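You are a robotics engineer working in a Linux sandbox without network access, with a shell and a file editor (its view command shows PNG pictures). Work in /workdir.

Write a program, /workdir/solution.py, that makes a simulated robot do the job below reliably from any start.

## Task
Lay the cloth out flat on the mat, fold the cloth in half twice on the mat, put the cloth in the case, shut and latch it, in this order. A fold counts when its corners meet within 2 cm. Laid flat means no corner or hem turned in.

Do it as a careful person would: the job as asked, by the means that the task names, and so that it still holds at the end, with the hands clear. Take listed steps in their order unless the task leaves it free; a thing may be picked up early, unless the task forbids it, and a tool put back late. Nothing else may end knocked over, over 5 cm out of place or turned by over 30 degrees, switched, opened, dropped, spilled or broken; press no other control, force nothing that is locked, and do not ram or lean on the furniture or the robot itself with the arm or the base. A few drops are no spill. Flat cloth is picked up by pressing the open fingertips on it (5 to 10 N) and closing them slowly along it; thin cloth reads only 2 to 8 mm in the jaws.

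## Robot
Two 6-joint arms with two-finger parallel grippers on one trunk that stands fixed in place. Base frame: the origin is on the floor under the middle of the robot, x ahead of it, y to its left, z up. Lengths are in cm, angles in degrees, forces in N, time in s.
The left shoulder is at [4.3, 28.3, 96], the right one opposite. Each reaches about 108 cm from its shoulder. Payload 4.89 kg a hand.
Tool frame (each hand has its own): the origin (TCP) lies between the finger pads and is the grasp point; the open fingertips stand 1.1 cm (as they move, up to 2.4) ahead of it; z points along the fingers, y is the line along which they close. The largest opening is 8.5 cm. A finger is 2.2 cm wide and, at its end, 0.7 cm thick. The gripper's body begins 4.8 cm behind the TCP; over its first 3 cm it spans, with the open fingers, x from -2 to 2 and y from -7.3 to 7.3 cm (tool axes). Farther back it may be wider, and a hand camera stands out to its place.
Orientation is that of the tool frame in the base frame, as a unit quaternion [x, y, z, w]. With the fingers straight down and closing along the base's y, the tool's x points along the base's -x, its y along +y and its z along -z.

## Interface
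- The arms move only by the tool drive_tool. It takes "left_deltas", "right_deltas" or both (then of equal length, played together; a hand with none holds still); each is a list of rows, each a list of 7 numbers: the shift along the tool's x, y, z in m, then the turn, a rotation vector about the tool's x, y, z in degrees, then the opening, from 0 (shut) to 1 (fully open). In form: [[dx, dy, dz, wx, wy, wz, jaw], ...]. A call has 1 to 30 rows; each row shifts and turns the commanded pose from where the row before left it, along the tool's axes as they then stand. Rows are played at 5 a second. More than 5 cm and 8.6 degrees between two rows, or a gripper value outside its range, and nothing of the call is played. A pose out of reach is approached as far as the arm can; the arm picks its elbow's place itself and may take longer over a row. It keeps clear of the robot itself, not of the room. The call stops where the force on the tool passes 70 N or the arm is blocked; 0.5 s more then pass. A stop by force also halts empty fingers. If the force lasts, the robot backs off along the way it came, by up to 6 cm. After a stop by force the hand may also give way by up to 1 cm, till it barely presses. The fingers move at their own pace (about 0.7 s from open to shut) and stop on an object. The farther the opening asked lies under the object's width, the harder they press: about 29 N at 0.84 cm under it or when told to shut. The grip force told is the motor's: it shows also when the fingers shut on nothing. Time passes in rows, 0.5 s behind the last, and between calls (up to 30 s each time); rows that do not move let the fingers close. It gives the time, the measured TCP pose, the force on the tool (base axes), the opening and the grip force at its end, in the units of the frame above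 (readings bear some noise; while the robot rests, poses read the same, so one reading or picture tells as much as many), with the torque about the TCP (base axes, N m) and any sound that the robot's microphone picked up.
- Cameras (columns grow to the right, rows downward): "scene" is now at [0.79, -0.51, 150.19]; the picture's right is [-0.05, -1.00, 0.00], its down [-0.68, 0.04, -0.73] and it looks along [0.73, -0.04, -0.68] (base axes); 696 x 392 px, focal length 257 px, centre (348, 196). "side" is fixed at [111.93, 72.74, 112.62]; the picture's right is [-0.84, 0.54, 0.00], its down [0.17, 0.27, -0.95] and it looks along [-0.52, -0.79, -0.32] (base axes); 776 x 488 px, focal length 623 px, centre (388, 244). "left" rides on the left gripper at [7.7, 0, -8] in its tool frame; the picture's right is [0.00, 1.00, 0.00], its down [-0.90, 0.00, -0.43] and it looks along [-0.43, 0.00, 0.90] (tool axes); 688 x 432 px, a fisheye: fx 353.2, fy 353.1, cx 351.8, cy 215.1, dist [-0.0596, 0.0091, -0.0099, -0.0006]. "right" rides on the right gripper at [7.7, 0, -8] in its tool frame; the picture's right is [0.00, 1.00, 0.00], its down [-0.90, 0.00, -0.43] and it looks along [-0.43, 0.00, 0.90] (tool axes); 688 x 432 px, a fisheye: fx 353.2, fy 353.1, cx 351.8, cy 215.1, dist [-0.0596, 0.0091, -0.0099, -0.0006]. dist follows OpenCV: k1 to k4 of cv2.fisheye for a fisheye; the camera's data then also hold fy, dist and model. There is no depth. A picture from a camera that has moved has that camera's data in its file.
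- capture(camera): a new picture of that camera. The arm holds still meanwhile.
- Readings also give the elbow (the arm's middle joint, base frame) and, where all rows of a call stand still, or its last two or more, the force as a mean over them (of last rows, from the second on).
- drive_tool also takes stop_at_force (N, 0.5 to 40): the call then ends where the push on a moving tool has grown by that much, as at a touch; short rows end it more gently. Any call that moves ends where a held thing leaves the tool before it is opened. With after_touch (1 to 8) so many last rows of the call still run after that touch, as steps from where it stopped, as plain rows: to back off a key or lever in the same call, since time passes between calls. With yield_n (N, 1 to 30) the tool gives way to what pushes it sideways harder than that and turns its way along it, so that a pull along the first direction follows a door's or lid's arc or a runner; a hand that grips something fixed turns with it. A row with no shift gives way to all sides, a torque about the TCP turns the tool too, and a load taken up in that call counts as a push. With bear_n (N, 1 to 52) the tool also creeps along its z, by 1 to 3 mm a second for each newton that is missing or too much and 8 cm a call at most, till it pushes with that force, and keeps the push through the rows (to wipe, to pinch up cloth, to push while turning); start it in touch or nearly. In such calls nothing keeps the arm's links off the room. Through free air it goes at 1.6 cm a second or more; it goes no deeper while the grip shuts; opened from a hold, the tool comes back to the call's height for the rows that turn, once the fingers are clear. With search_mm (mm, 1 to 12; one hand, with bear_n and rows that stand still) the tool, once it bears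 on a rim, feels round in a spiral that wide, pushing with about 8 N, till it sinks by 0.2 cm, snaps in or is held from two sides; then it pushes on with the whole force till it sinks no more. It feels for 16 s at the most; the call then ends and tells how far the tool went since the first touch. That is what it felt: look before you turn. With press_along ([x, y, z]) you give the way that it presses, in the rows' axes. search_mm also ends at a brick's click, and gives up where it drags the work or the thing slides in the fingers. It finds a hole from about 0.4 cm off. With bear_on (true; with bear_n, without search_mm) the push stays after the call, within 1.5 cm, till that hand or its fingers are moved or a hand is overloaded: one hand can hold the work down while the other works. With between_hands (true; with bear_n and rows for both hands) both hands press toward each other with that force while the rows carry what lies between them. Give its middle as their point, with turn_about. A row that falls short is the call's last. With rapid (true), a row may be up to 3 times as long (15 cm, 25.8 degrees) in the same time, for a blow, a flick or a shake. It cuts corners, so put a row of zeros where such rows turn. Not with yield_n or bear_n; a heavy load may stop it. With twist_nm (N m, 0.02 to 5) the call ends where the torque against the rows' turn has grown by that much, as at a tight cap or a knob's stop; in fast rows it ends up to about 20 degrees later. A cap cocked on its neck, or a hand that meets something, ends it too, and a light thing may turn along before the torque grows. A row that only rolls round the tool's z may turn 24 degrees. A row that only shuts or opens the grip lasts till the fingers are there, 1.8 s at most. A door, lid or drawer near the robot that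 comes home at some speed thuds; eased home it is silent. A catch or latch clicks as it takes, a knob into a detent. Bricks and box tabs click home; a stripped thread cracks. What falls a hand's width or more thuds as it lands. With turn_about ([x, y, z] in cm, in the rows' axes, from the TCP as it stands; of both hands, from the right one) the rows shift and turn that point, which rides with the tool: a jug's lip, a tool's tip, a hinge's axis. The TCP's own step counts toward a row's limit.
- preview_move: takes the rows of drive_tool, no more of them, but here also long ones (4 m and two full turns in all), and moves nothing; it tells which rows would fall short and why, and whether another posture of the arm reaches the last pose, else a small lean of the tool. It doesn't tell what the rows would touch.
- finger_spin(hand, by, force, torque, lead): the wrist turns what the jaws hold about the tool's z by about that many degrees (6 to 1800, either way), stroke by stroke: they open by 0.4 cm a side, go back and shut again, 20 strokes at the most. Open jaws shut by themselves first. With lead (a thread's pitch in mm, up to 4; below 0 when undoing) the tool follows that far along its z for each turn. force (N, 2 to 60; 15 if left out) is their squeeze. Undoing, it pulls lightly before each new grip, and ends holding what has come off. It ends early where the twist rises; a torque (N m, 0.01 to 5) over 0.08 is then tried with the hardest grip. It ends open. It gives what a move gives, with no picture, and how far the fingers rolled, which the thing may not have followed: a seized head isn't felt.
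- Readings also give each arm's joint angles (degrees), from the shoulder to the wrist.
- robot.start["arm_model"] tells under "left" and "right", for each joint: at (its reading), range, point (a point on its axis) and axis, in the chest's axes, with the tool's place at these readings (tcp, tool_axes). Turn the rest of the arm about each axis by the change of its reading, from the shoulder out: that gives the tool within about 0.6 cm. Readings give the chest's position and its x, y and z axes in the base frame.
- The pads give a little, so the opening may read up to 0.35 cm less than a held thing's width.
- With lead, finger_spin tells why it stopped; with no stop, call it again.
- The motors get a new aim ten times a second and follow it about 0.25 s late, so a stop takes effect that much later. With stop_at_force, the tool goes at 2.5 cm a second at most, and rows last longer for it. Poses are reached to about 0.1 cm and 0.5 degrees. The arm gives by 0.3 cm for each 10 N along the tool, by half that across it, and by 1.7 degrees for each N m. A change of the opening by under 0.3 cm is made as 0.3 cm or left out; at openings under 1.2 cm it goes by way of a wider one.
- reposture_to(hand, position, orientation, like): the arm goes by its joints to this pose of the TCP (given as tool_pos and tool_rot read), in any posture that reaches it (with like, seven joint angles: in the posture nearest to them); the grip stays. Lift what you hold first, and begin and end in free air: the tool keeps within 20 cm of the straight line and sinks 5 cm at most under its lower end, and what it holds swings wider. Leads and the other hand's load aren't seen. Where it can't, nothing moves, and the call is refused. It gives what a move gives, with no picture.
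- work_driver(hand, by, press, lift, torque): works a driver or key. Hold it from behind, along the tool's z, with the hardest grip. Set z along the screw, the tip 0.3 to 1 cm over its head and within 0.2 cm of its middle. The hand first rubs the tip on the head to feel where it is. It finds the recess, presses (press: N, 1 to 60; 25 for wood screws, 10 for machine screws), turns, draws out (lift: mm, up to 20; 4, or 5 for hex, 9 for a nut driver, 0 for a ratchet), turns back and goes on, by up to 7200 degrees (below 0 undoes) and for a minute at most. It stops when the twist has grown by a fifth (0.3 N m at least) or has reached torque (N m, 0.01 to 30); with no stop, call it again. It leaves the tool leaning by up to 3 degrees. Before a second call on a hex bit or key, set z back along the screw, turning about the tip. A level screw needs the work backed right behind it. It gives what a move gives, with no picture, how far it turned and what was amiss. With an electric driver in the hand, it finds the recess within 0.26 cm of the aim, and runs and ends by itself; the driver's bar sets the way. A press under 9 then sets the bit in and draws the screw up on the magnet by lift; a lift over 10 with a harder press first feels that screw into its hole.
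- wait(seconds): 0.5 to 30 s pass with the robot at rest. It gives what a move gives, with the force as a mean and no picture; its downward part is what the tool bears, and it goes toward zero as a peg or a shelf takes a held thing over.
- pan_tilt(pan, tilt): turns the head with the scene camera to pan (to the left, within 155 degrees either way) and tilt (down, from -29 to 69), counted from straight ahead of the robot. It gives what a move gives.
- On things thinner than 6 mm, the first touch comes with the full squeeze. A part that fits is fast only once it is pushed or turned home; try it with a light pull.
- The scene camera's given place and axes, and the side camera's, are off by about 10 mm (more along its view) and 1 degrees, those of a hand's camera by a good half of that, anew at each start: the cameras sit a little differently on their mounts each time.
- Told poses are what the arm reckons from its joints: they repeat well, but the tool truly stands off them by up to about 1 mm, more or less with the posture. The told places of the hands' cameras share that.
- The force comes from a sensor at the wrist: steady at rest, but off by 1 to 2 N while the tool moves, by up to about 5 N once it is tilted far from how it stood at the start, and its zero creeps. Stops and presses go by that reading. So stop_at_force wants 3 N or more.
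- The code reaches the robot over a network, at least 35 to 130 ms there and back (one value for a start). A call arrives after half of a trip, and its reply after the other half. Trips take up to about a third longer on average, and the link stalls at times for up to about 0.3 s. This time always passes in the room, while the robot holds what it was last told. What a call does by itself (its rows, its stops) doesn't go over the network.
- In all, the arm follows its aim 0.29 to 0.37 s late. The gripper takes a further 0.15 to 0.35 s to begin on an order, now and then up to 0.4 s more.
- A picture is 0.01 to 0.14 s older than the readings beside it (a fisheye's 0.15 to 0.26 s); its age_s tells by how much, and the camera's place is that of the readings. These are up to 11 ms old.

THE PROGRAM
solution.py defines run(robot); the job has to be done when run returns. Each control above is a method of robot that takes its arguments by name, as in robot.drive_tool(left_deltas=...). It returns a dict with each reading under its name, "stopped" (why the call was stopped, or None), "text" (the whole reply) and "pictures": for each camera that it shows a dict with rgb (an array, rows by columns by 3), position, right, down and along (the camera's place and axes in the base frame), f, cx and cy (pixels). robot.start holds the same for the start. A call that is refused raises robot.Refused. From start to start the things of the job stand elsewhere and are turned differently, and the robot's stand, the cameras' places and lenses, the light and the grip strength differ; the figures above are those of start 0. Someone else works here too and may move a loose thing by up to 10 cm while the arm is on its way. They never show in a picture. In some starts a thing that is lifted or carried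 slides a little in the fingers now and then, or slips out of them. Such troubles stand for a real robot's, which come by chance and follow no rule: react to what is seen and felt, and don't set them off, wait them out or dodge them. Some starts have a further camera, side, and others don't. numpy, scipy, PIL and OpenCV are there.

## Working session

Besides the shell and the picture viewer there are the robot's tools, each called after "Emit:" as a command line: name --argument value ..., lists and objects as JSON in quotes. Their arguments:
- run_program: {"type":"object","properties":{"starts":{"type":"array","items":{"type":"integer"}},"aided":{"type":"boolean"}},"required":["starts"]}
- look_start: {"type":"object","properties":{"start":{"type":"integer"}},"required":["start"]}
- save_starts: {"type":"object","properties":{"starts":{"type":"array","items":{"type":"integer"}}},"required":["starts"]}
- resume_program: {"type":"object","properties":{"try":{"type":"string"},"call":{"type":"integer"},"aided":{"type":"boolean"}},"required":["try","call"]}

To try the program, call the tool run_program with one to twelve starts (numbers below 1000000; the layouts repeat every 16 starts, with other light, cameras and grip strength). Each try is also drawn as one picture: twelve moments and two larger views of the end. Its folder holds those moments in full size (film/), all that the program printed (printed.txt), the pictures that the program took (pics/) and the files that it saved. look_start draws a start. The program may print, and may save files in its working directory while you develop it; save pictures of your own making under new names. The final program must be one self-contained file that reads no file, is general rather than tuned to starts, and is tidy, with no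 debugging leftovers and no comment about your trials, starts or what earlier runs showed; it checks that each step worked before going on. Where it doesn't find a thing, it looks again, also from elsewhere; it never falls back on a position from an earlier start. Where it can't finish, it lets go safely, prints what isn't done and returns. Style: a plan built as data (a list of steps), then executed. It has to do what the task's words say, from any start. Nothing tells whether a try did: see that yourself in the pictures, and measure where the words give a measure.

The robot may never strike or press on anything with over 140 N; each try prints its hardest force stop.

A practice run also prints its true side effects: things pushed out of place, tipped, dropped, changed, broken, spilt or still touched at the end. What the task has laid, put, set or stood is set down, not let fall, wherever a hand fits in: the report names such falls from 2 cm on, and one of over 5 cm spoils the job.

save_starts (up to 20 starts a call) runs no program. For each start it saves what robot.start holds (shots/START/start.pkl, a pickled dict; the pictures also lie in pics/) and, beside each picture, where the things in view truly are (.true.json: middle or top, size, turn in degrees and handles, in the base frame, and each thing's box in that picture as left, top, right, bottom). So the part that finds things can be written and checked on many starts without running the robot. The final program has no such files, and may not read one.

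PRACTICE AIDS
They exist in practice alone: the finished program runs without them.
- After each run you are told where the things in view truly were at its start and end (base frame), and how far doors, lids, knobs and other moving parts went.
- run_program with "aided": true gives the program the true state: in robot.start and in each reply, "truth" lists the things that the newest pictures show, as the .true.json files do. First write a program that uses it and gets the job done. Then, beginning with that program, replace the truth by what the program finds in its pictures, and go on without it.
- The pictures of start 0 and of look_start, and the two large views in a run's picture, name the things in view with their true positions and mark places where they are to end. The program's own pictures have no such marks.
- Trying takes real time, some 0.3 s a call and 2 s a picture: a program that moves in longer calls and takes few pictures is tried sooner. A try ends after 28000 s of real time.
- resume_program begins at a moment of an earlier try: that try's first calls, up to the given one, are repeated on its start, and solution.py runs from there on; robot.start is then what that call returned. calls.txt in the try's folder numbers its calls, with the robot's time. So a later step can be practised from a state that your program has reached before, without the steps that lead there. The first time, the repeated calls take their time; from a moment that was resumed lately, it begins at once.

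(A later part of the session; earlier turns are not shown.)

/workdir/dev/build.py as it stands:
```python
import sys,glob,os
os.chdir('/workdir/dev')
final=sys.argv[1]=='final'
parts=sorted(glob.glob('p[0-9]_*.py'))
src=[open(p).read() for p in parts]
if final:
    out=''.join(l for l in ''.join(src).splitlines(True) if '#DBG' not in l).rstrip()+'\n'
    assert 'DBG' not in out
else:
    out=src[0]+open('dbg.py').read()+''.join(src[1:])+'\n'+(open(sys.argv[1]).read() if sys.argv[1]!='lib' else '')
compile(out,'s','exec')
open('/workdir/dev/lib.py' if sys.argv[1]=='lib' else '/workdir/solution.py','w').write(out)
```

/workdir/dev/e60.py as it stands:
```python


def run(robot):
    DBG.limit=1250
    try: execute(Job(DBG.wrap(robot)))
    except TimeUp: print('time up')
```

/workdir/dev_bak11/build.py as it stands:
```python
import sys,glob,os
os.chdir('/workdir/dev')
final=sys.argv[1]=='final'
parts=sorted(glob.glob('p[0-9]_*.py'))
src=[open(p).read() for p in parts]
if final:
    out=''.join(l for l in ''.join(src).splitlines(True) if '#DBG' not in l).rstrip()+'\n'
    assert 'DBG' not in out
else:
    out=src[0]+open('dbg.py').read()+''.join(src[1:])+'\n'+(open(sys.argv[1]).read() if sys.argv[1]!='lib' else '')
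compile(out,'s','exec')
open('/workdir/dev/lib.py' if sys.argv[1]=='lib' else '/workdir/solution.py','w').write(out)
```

View /tmp/m1.png

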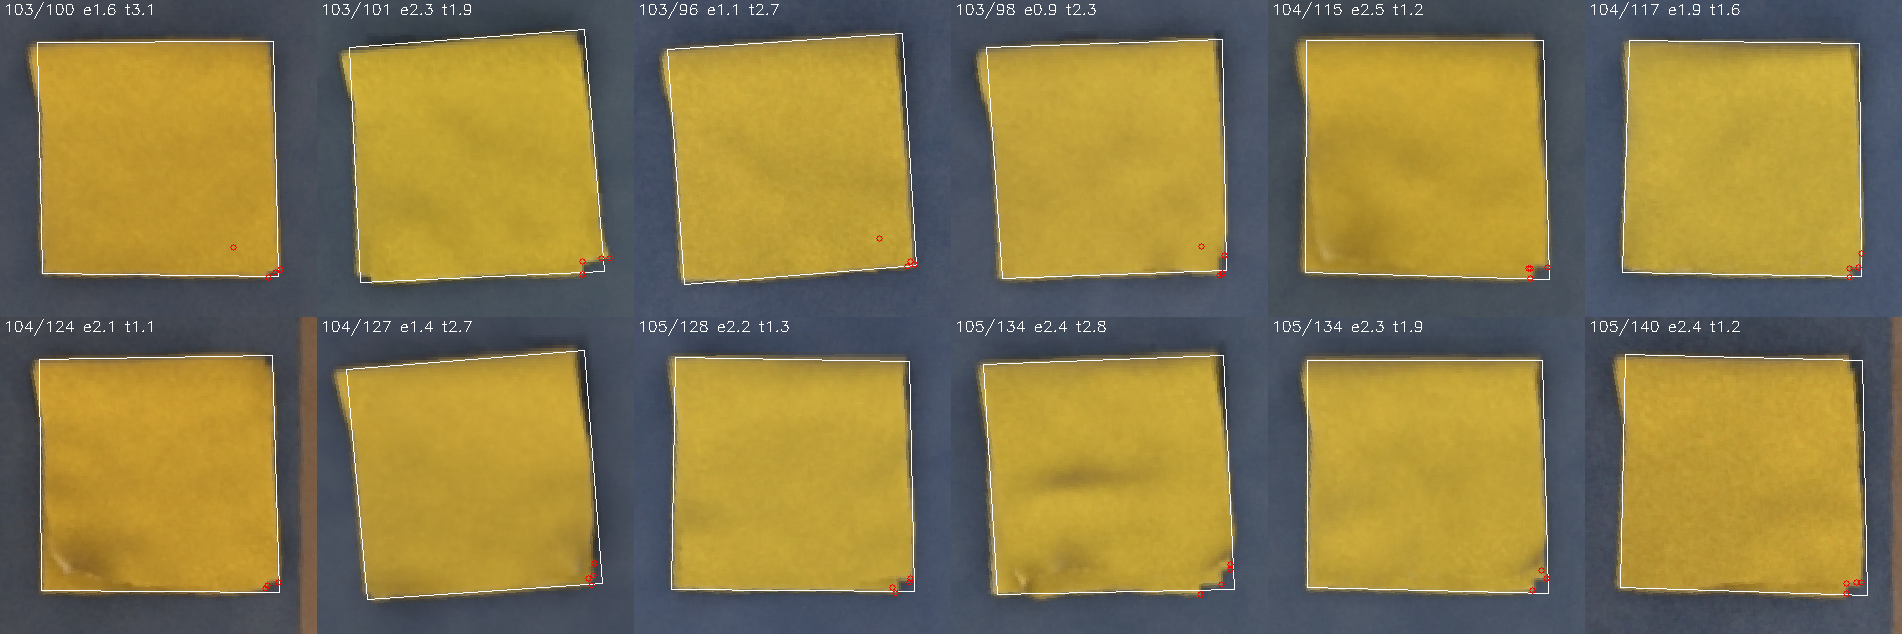

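View /tmp/m.png

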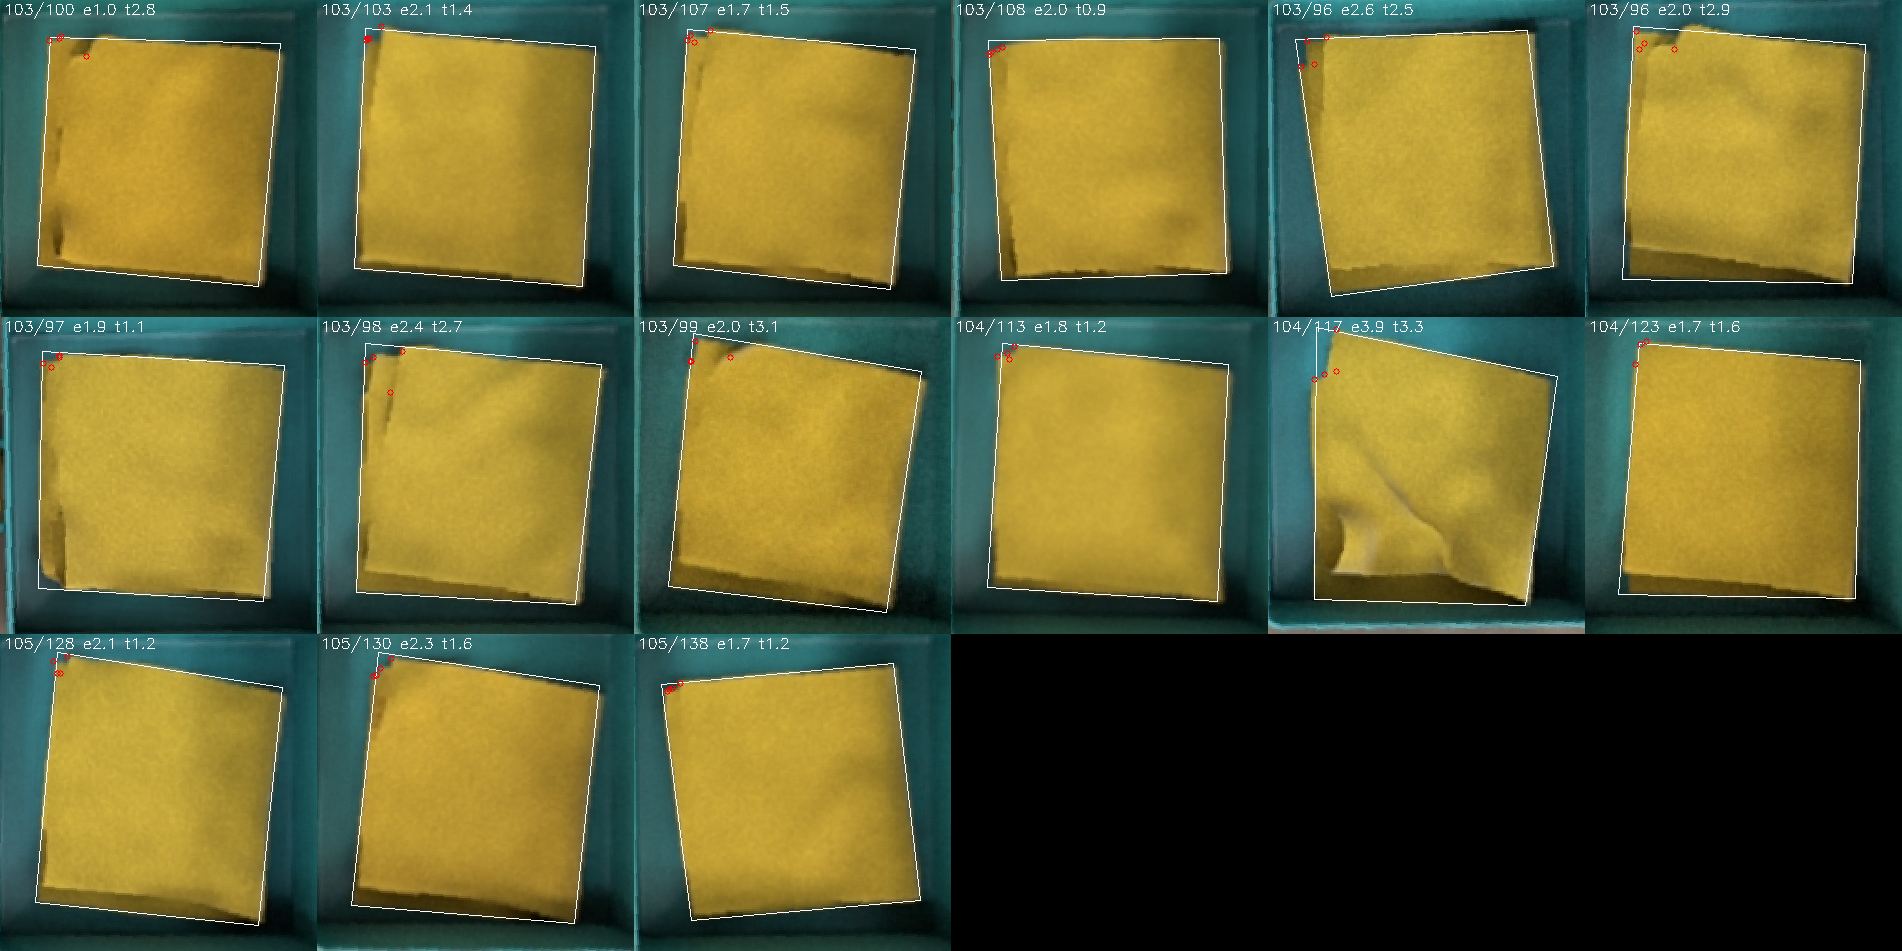

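```bash
cd /workdir/dev; wc -l p*.py dbg.py e60.py build.py; cat p9_case.py
```

```text
  187 p1_geometry.py
  102 p2_motion.py
  363 p3_vision.py
  132 p4_survey.py
  182 p5_shape.py
  276 p6_grips.py
  173 p7_spread.py
  246 p8_fold.py
  234 p9_case.py
   86 dbg.py
    6 e60.py
   12 build.py
 1999 total
# ---------------------------------------------------------------- handling the case

def case_is_in_place(job):
    """Whether the right hand's camera shows the case where it was last seen."""
    view = job.eyes.look("right")[0]
    rays = case_outline(view)
    share = np.mean(np.abs(case_misfit(job.case, [(view, rays)])) < 0.8) if len(rays) > 20 else 0.0
    DBG.log("in place?", round(share, 2), len(rays))  #DBG
    if share < 0.6: DBG.save("moved", view.picture["rgb"][:, :, ::-1])  #DBG
    return share >= 0.5


def check_case_in_place(job):
    if not case_is_in_place(job):
        raise Trouble("the case has been moved")


def carrying_route(job, goal):
    """Poses of the right hand, on a side wall, that take the case from its place to a goal."""
    case, arm = job.case, job.hands.arm["right"]
    turn = wrap(goal.yaw - case.yaw)
    options = []
    for turn in (turn, turn - np.copysign(360, turn)):
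        shares = np.linspace(0, 1, 3 + int(abs(turn) / 15))
        cases = [replace(case, centre=case.centre + share * (goal.centre - case.centre), yaw=case.yaw + share * turn)
                 for share in shares]
        for wall in (-1, 1):
            for front, flip in ((-1.0, 180), (1.0, 0)):
                route = [pose(stage.place(front, wall * (CASE_HALF - 0.15)), case.z + 3.0,
                              wrap(case.yaw + flip) + share * turn) for stage, share in zip(cases, shares)]
                if arm.can_follow(route):
                    room = min(arm.clearance(shifted(step, z=up), stage.lid_surface())
                               for step, stage in zip(route, cases) for up in (0, 6, 12))
                    options.append((min(room, 3) - abs(turn) / 200, room, route))
    DBG.log("carry options", [round(o[1], 1) for o in options])  #DBG
    if not options or max(option[1] for option in options) < 0:
        return None
    return max(options, key=lambda option: option[0])[2]


def move_case(job, goal):
    """Carry the open case by a side wall, just clear of the table, and set it down at the goal."""
    hands = job.hands
    for _ in range(4):
        if distance(job.case.centre, goal.centre) < 2.5 and abs(wrap(job.case.yaw - goal.yaw)) < 12:
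            return
        halfway = replace(goal, yaw=job.case.yaw + wrap(goal.yaw - job.case.yaw) / 2)
        stage, route = next(((stage, route) for stage in (goal, halfway) if (route := carrying_route(job, stage))),
                            (None, None))
        if route is None:
            raise Trouble("the hand cannot take the case")
        job.travel({"right": shifted(route[0], z=9)}, {"right": 5.0})
        check_case_in_place(job)
        hands.go({"right": shifted(route[0], z=4)}, openings={"right": 3.0})
        if hands.touch({"right": route[0]}, 5.0):
            raise Trouble("the fingers met the case's rim")
        job.home = job.home or job.case
        hands.set_opening({"right": 0})
        hands.go({"right": shifted(route[0], z=0.9)}, 4)
        if hands.holds("right"):
            hands.go({"right": [shifted(step, z=0.9) for step in route[1:]]}, 10)
            hands.touch({"right": route[-1]}, 8.0)
            job.case = replace(job.case, centre=stage.centre, yaw=stage.yaw)
        hands.set_opening({"right": 3.0})
        find_case(job)
    raise Trouble("the case did not get to its place")


def clear_mat(job):
    """Set the case aside, its lid turned away, so that the hands have room over the mat."""
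    job.rest("left")
    find_case(job)
    move_case(job, replace(job.case, centre=job.mat.place(-5, -45), yaw=job.mat.yaw + 90))


def return_case(job):
    """Put the case back where it stood."""
    job.rest("left")
    find_case(job, free_lid=True)
    move_case(job, job.home or job.case)


LID_GAP = 2.8                  # the jaws' opening round the lid


def lid_route(case, corner, swing, flip):
    """Poses with the jaws loosely round a front corner of the lid, from open to nearly shut.

    The hand leans ever more toward the given side, so that the lid rests on the lower finger.
    """
    outward = heading(case.yaw + corner * swing)
    route = []
    for angle in np.linspace(case.lid - 3.5, 3, 12):
        lean = np.radians(np.clip(92 - angle, 0, 48))
        along = np.append(-np.sin(lean) * outward, -np.cos(lean))
        spot = case.on_lid(LID_LENGTH - 1.4, corner * (CASE_HALF - 1.4), 0, angle)
        normal = case.on_lid(0, 0, 1, angle) - case.on_lid(0, 0, 0, angle)
        closing = unit(normal - (normal @ along) * along)
        axes = np.column_stack([np.cross(flip * closing, along), flip * closing, along])
        route.append(pose_of(spot + closing * LID_GAP / 2 - TIP * along, axes))
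    route = np.array(route)
    route[:, 3] = np.degrees(np.unwrap(np.radians(route[:, 3])))
    return [*route, shifted(route[-1], *(3.5 * outward))]


def shut_lid(job):
    """Tip the lid over and ease it down."""
    hands = job.hands
    find_case(job, free_lid=True)
    if job.case.lid > 70:
        routes = (lid_route(job.case, corner, swing, flip)
                  for swing in (0, 45, 90, 120) for corner in (-1, 1) for flip in (-1, 1))
        route = next(filter(hands.arm["right"].can_follow, routes), None)
        if route is None:
            raise Trouble("the lid is out of reach")
        job.travel({"right": shifted(route[0], z=5)}, {"right": LID_GAP})
        check_case_in_place(job)
        if hands.touch({"right": route[0]}):
            raise Trouble("the fingers met the lid's edge")
        hands.go({"right": route[1:-2]}, 10)
        hands.go({"right": route[-2:]}, 3)
        DBG.log("lid sounds", hands.heard("thud"))  #DBG
        job.case = replace(job.case, lid=0.0)
        find_case(job, free_lid=True)
    if job.case.lid > 5:
        raise Trouble("the lid is not shut")
    job.case = replace(job.case, lid=0.0)


def latch_is_shut(job):
    """Whether, seen from above, the yellow latch lies flat against the case's front."""
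    case = job.case
    point = case.place(LATCH_FRONT + 1)[:2]
    yaw = wrap(case.yaw - 90, 180)
    job.travel({"right": job.view_pose(point, 18, yaw)}, {"right": FULL_OPENING})
    view = job.eyes.look("right")[0]
    grid = Grid(point, 10, 0.1)
    yellow = grid.points[largest_patch(view.from_above(grid, case.z + LATCH_HEIGHT + 1) == YELLOW)]
    if len(yellow) < 50:
        raise Trouble("the latch is not where it was")
    reach = np.percentile((yellow - case.centre) @ heading(case.yaw), 99)
    DBG.log("latch reach", round(reach, 2), DBG.truth.get("case latch", {}).get("now")); DBG.top("latch", grid, case.z + LATCH_HEIGHT + 1, [view])  #DBG
    return reach < LATCH_FRONT + LATCH_LENGTH / 2


def shut_latch(job):
    """Sweep the shut fingers up along the latch's tip until it clicks home."""
    hands, arm = job.hands, job.hands.arm["right"]
    if latch_is_shut(job):
        return
    case = job.case
    yaw = wrap(case.yaw, 180)
    start = arm.within_reach(pose(case.place(LATCH_FRONT + LATCH_LENGTH + 2.4), case.z + 0.9, yaw), heading(yaw))
    start[:2] += 2 * np.radians(start[4:])
    inward = -heading(case.yaw)
    job.travel({"right": shifted(start, *-inward, z=8)}, {"right": 0})
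    check_case_in_place(job)
    hands.go({"right": [shifted(start, *-inward), start]}, 6)
    hands.trace({"right": [shifted(start, *(3.8 * inward), z=3.9)]}, 2)
    DBG.log("click", hands.heard("click"))  #DBG
    hands.go({"right": shifted(start, z=7)}, 8)
    find_case(job)
    if not latch_is_shut(job):
        raise Trouble("the latch did not take")


# ---------------------------------------------------------------- the plan

def withdraw(job):
    job.rest(*HANDS)


PLAN = [
    # what is to be done, how, and from which step to go on after a setback
    ("find the mat", survey_mat, survey_mat),
    ("find the table's edge", survey_brink, survey_brink),
    ("make room on the mat", clear_mat, clear_mat),
    ("lay the cloth out flat", spread_cloth, spread_cloth),
    ("fold the cloth once", fold_first, spread_cloth),
    ("fold the cloth again", fold_second, spread_cloth),
    ("put the cloth in the case", stow_cloth, spread_cloth),
    ("put the case back", return_case, return_case),
    ("shut the lid", shut_lid, shut_lid),
    ("latch the lid", shut_latch, shut_lid),
    ("bring the hands clear", withdraw, withdraw),
]
MOST_SETBACKS = 20
MOST_SECONDS = 6000


def release_safely(job):
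    """Bring the free hands clear, lay whatever is still held on the mat, and let go."""
    hands = job.hands
    for order in (-1, 1, -1):
        try:
            for hand in sorted(set(HANDS) - set(hands.busy()), key=lambda hand: order * hands.pose(hand)[2]):
                job.rest(hand)
            if hands.busy():
                lay_on_mat(job)
            return
        except (Trouble, job.robot.Refused) as trouble:
            print(f"While letting go: {trouble}.")
            DBG.log("RELEASE", trouble)  #DBG


def execute(job, index=0):
    """Work through the plan; after a setback, go on from the step that mends it."""
    actions = [action for _, action, _ in PLAN]
    while index < len(PLAN):
        name, action, mending = PLAN[index]
        DBG.state(job, str(index)); DBG.log("STEP", name)  #DBG
        if DBG.stop(index): return  #DBG
        try:
            action(job)
            index, job.retries = index + 1, 0
            index = DBG.next(index)  #DBG
        except (Trouble, job.robot.Refused) as trouble:
            print(f"Setback in '{name}': {trouble}.")
            DBG.log("TROUBLE", trouble)  #DBG
            job.setbacks += 1
            job.retries += 1
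            index = actions.index(mending)
            release_safely(job)
            if job.setbacks > MOST_SETBACKS or job.hands.reading["time_s"] > MOST_SECONDS:
                print("Not done: " + "; ".join(name for name, _, _ in PLAN[index:]) + ".")
                return
            if DBG.give_up(job.setbacks): return  #DBG
    DBG.cloth("end")  #DBG
    print("The cloth is folded and in the case, which is shut and latched.")


def run(robot):
    robot = DBG.wrap(robot)  #DBG
    execute(Job(robot))
```

```bash
cd /workdir/dev; cat p1_geometry.py p2_motion.py
```

```text
"""Spread a cloth on the mat, fold it twice, put it in the case, shut and latch the case.

Lengths are in cm and angles in degrees, in the robot's base frame.  A hand's pose is the
vector (x, y, z, yaw, lean_x, lean_y): the place of the shut fingertips, the way from the
hand camera to the fingers (they close across it), and how far the fingers lean from straight down.
"""
from dataclasses import dataclass, replace

import cv2
import numpy as np
from scipy.optimize import least_squares
from scipy.spatial.transform import Rotation

HANDS = ("left", "right")
SIDE = {"left": 1, "right": -1}
OTHER = {"left": "right", "right": "left"}
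FULL_OPENING = 8.5
TIP = 2.5                      # shut fingertips ahead of the TCP
ROW_TIME = 0.2
TABLE_GUESS = 74.0             # only for the first look; the height is then felt


class Trouble(Exception):
    """A step did not come out as it should, and has to be tried again."""


# ---------------------------------------------------------------- geometry

def unit(vector):
    vector = np.asarray(vector, float)
    return vector / max(np.linalg.norm(vector), 1e-9)


def heading(angle):
    return np.array([np.cos(np.radians(angle)), np.sin(np.radians(angle))])


def bearing(vector):
    return float(np.degrees(np.arctan2(vector[1], vector[0])))


def wrap(angle, period=360.0):
    return (angle + period / 2) % period - period / 2


def across(vector):
    """The vector turned a quarter turn to the left."""
    return np.array([-vector[1], vector[0]])


def distance(a, b):
    return float(np.linalg.norm(np.asarray(a) - np.asarray(b)))


def pose(xy, z, yaw=0.0, lean=(0.0, 0.0)):
    return np.array([xy[0], xy[1], z, yaw, lean[0], lean[1]], float)


def shifted(hand_pose, x=0.0, y=0.0, z=0.0):
    return hand_pose + np.array([x, y, z, 0, 0, 0])


def at_height(hand_pose, z):
    return shifted(hand_pose, z=z - hand_pose[2])


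def tip_retreat(opening):
    """How far the open fingertips stand behind the shut ones."""
    return 1.4 * (opening / FULL_OPENING) ** 2.3


def lean_matrix(lean):
    return Rotation.from_rotvec([lean[1], -lean[0], 0], degrees=True).as_matrix()


def tool_frame(hand_pose):
    """TCP and tool axes of a pose."""
    c, s = heading(hand_pose[3])
    axes = lean_matrix(hand_pose[4:]) @ np.array([[-c, -s, 0], [-s, c, 0], [0, 0, -1]])
    return hand_pose[:3] - TIP * axes[:, 2], axes


def pose_of(tcp, axes):
    along = axes[:, 2]
    lean = unit(along[:2]) * np.degrees(np.arccos(np.clip(-along[2], -1, 1)))
    upright = lean_matrix(lean).T @ axes
    tip = tcp + TIP * along
    return pose(tip, tip[2], bearing(-upright[:, 0]), lean)


def edge_pose(tip, inward, along, lean, slant=0.0, opening=0.0, roll=0.0):
    """Jaws round a free edge with the lower fingertip at a point; they lean inward and slant along the edge."""
    c, s = heading(lean)
    down, up, along = np.append(s * inward, -c), np.append(c * inward, s), np.append(along, 0)
    c, s = heading(slant)
    z, x = c * down + s * along, s * down - c * along
    c, s = heading(roll)
    up, x = c * up + s * x, c * x - s * up
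    return pose_of(tip + opening / 2 * up + (tip_retreat(opening) - TIP) * z, np.column_stack([x, np.cross(z, x), z]))


def segment_distances(points, a, b):
    share = np.clip((points - a) @ (b - a) / max((b - a) @ (b - a), 1e-9), 0, 1)
    return np.linalg.norm(points - a - share[:, None] * (b - a), axis=1)


def outside_hull(points, corners):
    """How far each point lies outside the corners' convex hull (negative inside)."""
    hull = corners[cv2.convexHull(corners.astype(np.float32), returnPoints=False)[:, 0]]
    edges = np.roll(hull, -1, axis=0) - hull
    normals = np.column_stack([edges[:, 1], -edges[:, 0]])
    normals /= np.maximum(np.linalg.norm(normals, axis=1, keepdims=True), 1e-9)
    return (points @ normals.T - (hull * normals).sum(axis=1)).max(axis=1)


class Arm:
    """Reach and bulk of one arm, worked out from the robot's own model."""

    def __init__(self, hand, start):
        model = start["arm_model"][hand]
        point, axis = np.array(model["point"]), np.array(model["axis"])
        self.side = SIDE[hand]
        self.base = point[0] + start["chest position"]
        self.upper = np.linalg.norm(np.cross(point[3] - point[1], axis[1]))
        self.fore = np.linalg.norm(np.cross(point[4] - point[3], axis[1]))
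        self.offset = abs((point[5] - point[0]) @ axis[1])
        self.wrist = abs((point[6] - point[5]) @ axis[5])
        self.tool = abs((model["tcp"] - point[5]) @ axis[6])

    def joints(self, hand_pose):
        """The arm's heading, and the crossing points of its last three axes."""
        tcp, axes = tool_frame(hand_pose)
        last = tcp - self.tool * axes[:, 2]
        out = (last - self.base)[:2]
        turn = bearing(out) + self.side * np.degrees(np.arcsin(self.offset / np.linalg.norm(out)))
        lateral = np.append(across(heading(turn)), 0)
        middle = last - self.wrist * unit(np.cross(axes[:, 2], lateral))
        return turn, middle + self.side * self.offset * lateral, middle, last

    def slack(self, hand_pose):
        """How much farther the arm could stretch."""
        return self.upper + self.fore - distance(self.joints(hand_pose)[1], self.base)

    def can_roll(self, hand_pose):
        return abs(hand_pose[3] - self.joints(hand_pose)[0]) < 160 and abs(hand_pose[3]) < 176

    def can_follow(self, route):
        return all(self.slack(step) > 2.0 and self.can_roll(step) for step in route)

    def within_reach(self, hand_pose, way=None):
        """The pose, leant just enough to be reached: outward, or along the given way."""
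        outward = unit(hand_pose[:2] - self.base[:2])
        way = outward if way is None else way * np.sign(way @ outward or 1)
        leant = hand_pose.copy()
        for _ in range(55):
            if self.slack(leant) > 2.0:
                break
            leant[4:] += way
        return leant

    def drawn_in(self, hand_pose):
        """The pose, moved toward the shoulder just enough to be reached as it is."""
        step = unit(self.base[:2] - hand_pose[:2])
        while self.slack(hand_pose) <= 2.0:
            hand_pose = shifted(hand_pose, *step)
        return hand_pose

    def clearance(self, hand_pose, points):
        """Least gap between the points and the arm, from the elbow to the gripper's body."""
        _, first, middle, last = self.joints(hand_pose)
        tcp, axes = tool_frame(hand_pose)
        span = min(distance(first, self.base), self.upper + self.fore - 0.01)
        line = unit(first - self.base)
        part = (span ** 2 + self.upper ** 2 - self.fore ** 2) / (2 * span)
        upward = unit(np.array([0, 0, 1]) - line[2] * line)
        elbow = self.base + part * line + np.sqrt(self.upper ** 2 - part ** 2) * upward
        capsules = [
            (elbow, first, 4.5),
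            (first + 2.5 * unit(first - middle), middle, 4.3),
            (middle + 2.5 * unit(middle - last), last, 4.3),
            (last - 2.5 * axes[:, 2], tcp - 12 * axes[:, 2], 4.3),
            (tcp + axes @ (0, -4, -7.5), tcp + axes @ (0, 4, -7.5), 2.8),
            (tcp + axes @ (4, 0, -12), tcp + axes @ (8.5, 0, -9.5), 2.8),
        ]
        return min(segment_distances(points, a, b).min() - radius for a, b, radius in capsules)


# ---------------------------------------------------------------- motion

class Hands:
    """Both hands: their latest readings and their moves."""

    def __init__(self, robot):
        self.robot = robot
        self.reading = robot.start
        self.arm = {hand: Arm(hand, robot.start) for hand in HANDS}
        self.opening = {hand: min(self.width(hand), FULL_OPENING) for hand in HANDS}
        self.empty = dict.fromkeys(HANDS, 0.0)     # what the jaws read when shut on nothing

    def frame(self, hand):
        return (np.array(self.reading[hand + "_tool_pos"], float),
                Rotation.from_quat(self.reading[hand + "_tool_rot"]).as_matrix())

    def pose(self, hand):
        return pose_of(*self.frame(hand))

    def width(self, hand):
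        return self.reading[hand + "_width"]

    def force(self, hand):
        return np.array(self.reading.get(hand + "_mean force", self.reading[hand + "_ft_force"]))

    def thickness(self, hand):
        return self.width(hand) - self.empty[hand]

    def holds(self, hand):
        return self.opening[hand] == 0 and self.thickness(hand) > 0.055

    def busy(self):
        return [hand for hand in HANDS if self.holds(hand)]

    def heard(self, sound):
        return any(line.startswith("heard") and sound in line for line in self.reading["text"].splitlines())

    def wait(self, seconds=0.5):
        self.reading = self.robot.wait(seconds=seconds)

    def play(self, tracks, openings=None, **options):
        """Drive the hands through equally long lists of poses; tell why that stopped, if it did."""
        rows = {}
        for hand, track in tracks.items():
            widths = np.broadcast_to((openings or self.opening).get(hand, self.opening[hand]), len(track))
            tcp, axes = self.frame(hand)
            rows[hand] = []
            for step, width in zip(track, widths):
                new_tcp, new_axes = tool_frame(step)
                turn = Rotation.from_matrix(axes.T @ new_axes).as_rotvec(degrees=True)
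                row = [*(axes.T @ (new_tcp - tcp) / 100), *turn, width / FULL_OPENING]
                rows[hand].append([float(value) for value in row])
                tcp, axes = new_tcp, new_axes
            self.opening[hand] = float(widths[-1])
        for first in range(0, len(track), 30):
            deltas = {hand + "_deltas": part[first:first + 30] for hand, part in rows.items()}
            self.reading = self.robot.drive_tool(**deltas, **options)
            DBG.drive(self, options)  #DBG
            if self.reading["stopped"]:
                return self.reading["stopped"]
        return None

    def trace(self, routes, speed=18.0, openings=None, **options):
        """Move smoothly from where the hands are through their routes (as many poses each)."""
        knots = {hand: np.array([self.pose(hand), *route]) for hand, route in routes.items()}
        legs = 1e-3
        for route in knots.values():
            steps = np.diff(route, axis=0)
            turn = np.abs(steps[:, 3]) + np.linalg.norm(steps[:, 4:], axis=1)
            legs = np.maximum(legs, np.maximum(np.linalg.norm(steps[:, :3], axis=1) / speed, turn / 36))
        times = np.concatenate([[0], np.cumsum(legs)])
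        count = int(np.ceil(times[-1] / ROW_TIME))
        pace = np.array([0.35, 0.7] + [1] * (count - 2) + [0.7, 0.35] if count > 2 else [1] * count)
        moments = np.cumsum(pace) / pace.sum() * times[-1]
        tracks = {hand: np.column_stack([np.interp(moments, times, column) for column in route.T])
                  for hand, route in knots.items()}
        return self.play(tracks, openings, **options)

    def go(self, routes, speed=18.0, openings=None):
        """Move through free air, leaning where the reach needs it, and make sure of arriving."""
        routes = {hand: [self.arm[hand].within_reach(step) for step in np.atleast_2d(route)]
                  for hand, route in routes.items()}
        for _ in range(2):
            stopped = self.trace(routes, speed, openings)
            if stopped and "left the tool" in stopped and not any(map(self.holds, routes)):
                continue
            routes = {hand: route[-1:] for hand, route in routes.items()}
            short = max(distance(self.pose(hand)[:3], route[0][:3]) for hand, route in routes.items())
            if stopped or not 0.8 < short < 4:
                break
        if stopped or short > 1.5:
            raise Trouble(f"a hand did not get through ({stopped or 'fell short'})")

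    def set_opening(self, openings):
        self.play({hand: [self.pose(hand)] for hand in openings}, openings)

    def touch(self, targets, force=4.0, speed=2.5):
        """Creep toward the targets until something is felt; tell whether it was."""
        routes = {hand: [target] for hand, target in targets.items()}
        return self.trace(routes, speed, stop_at_force=force) is not None
```

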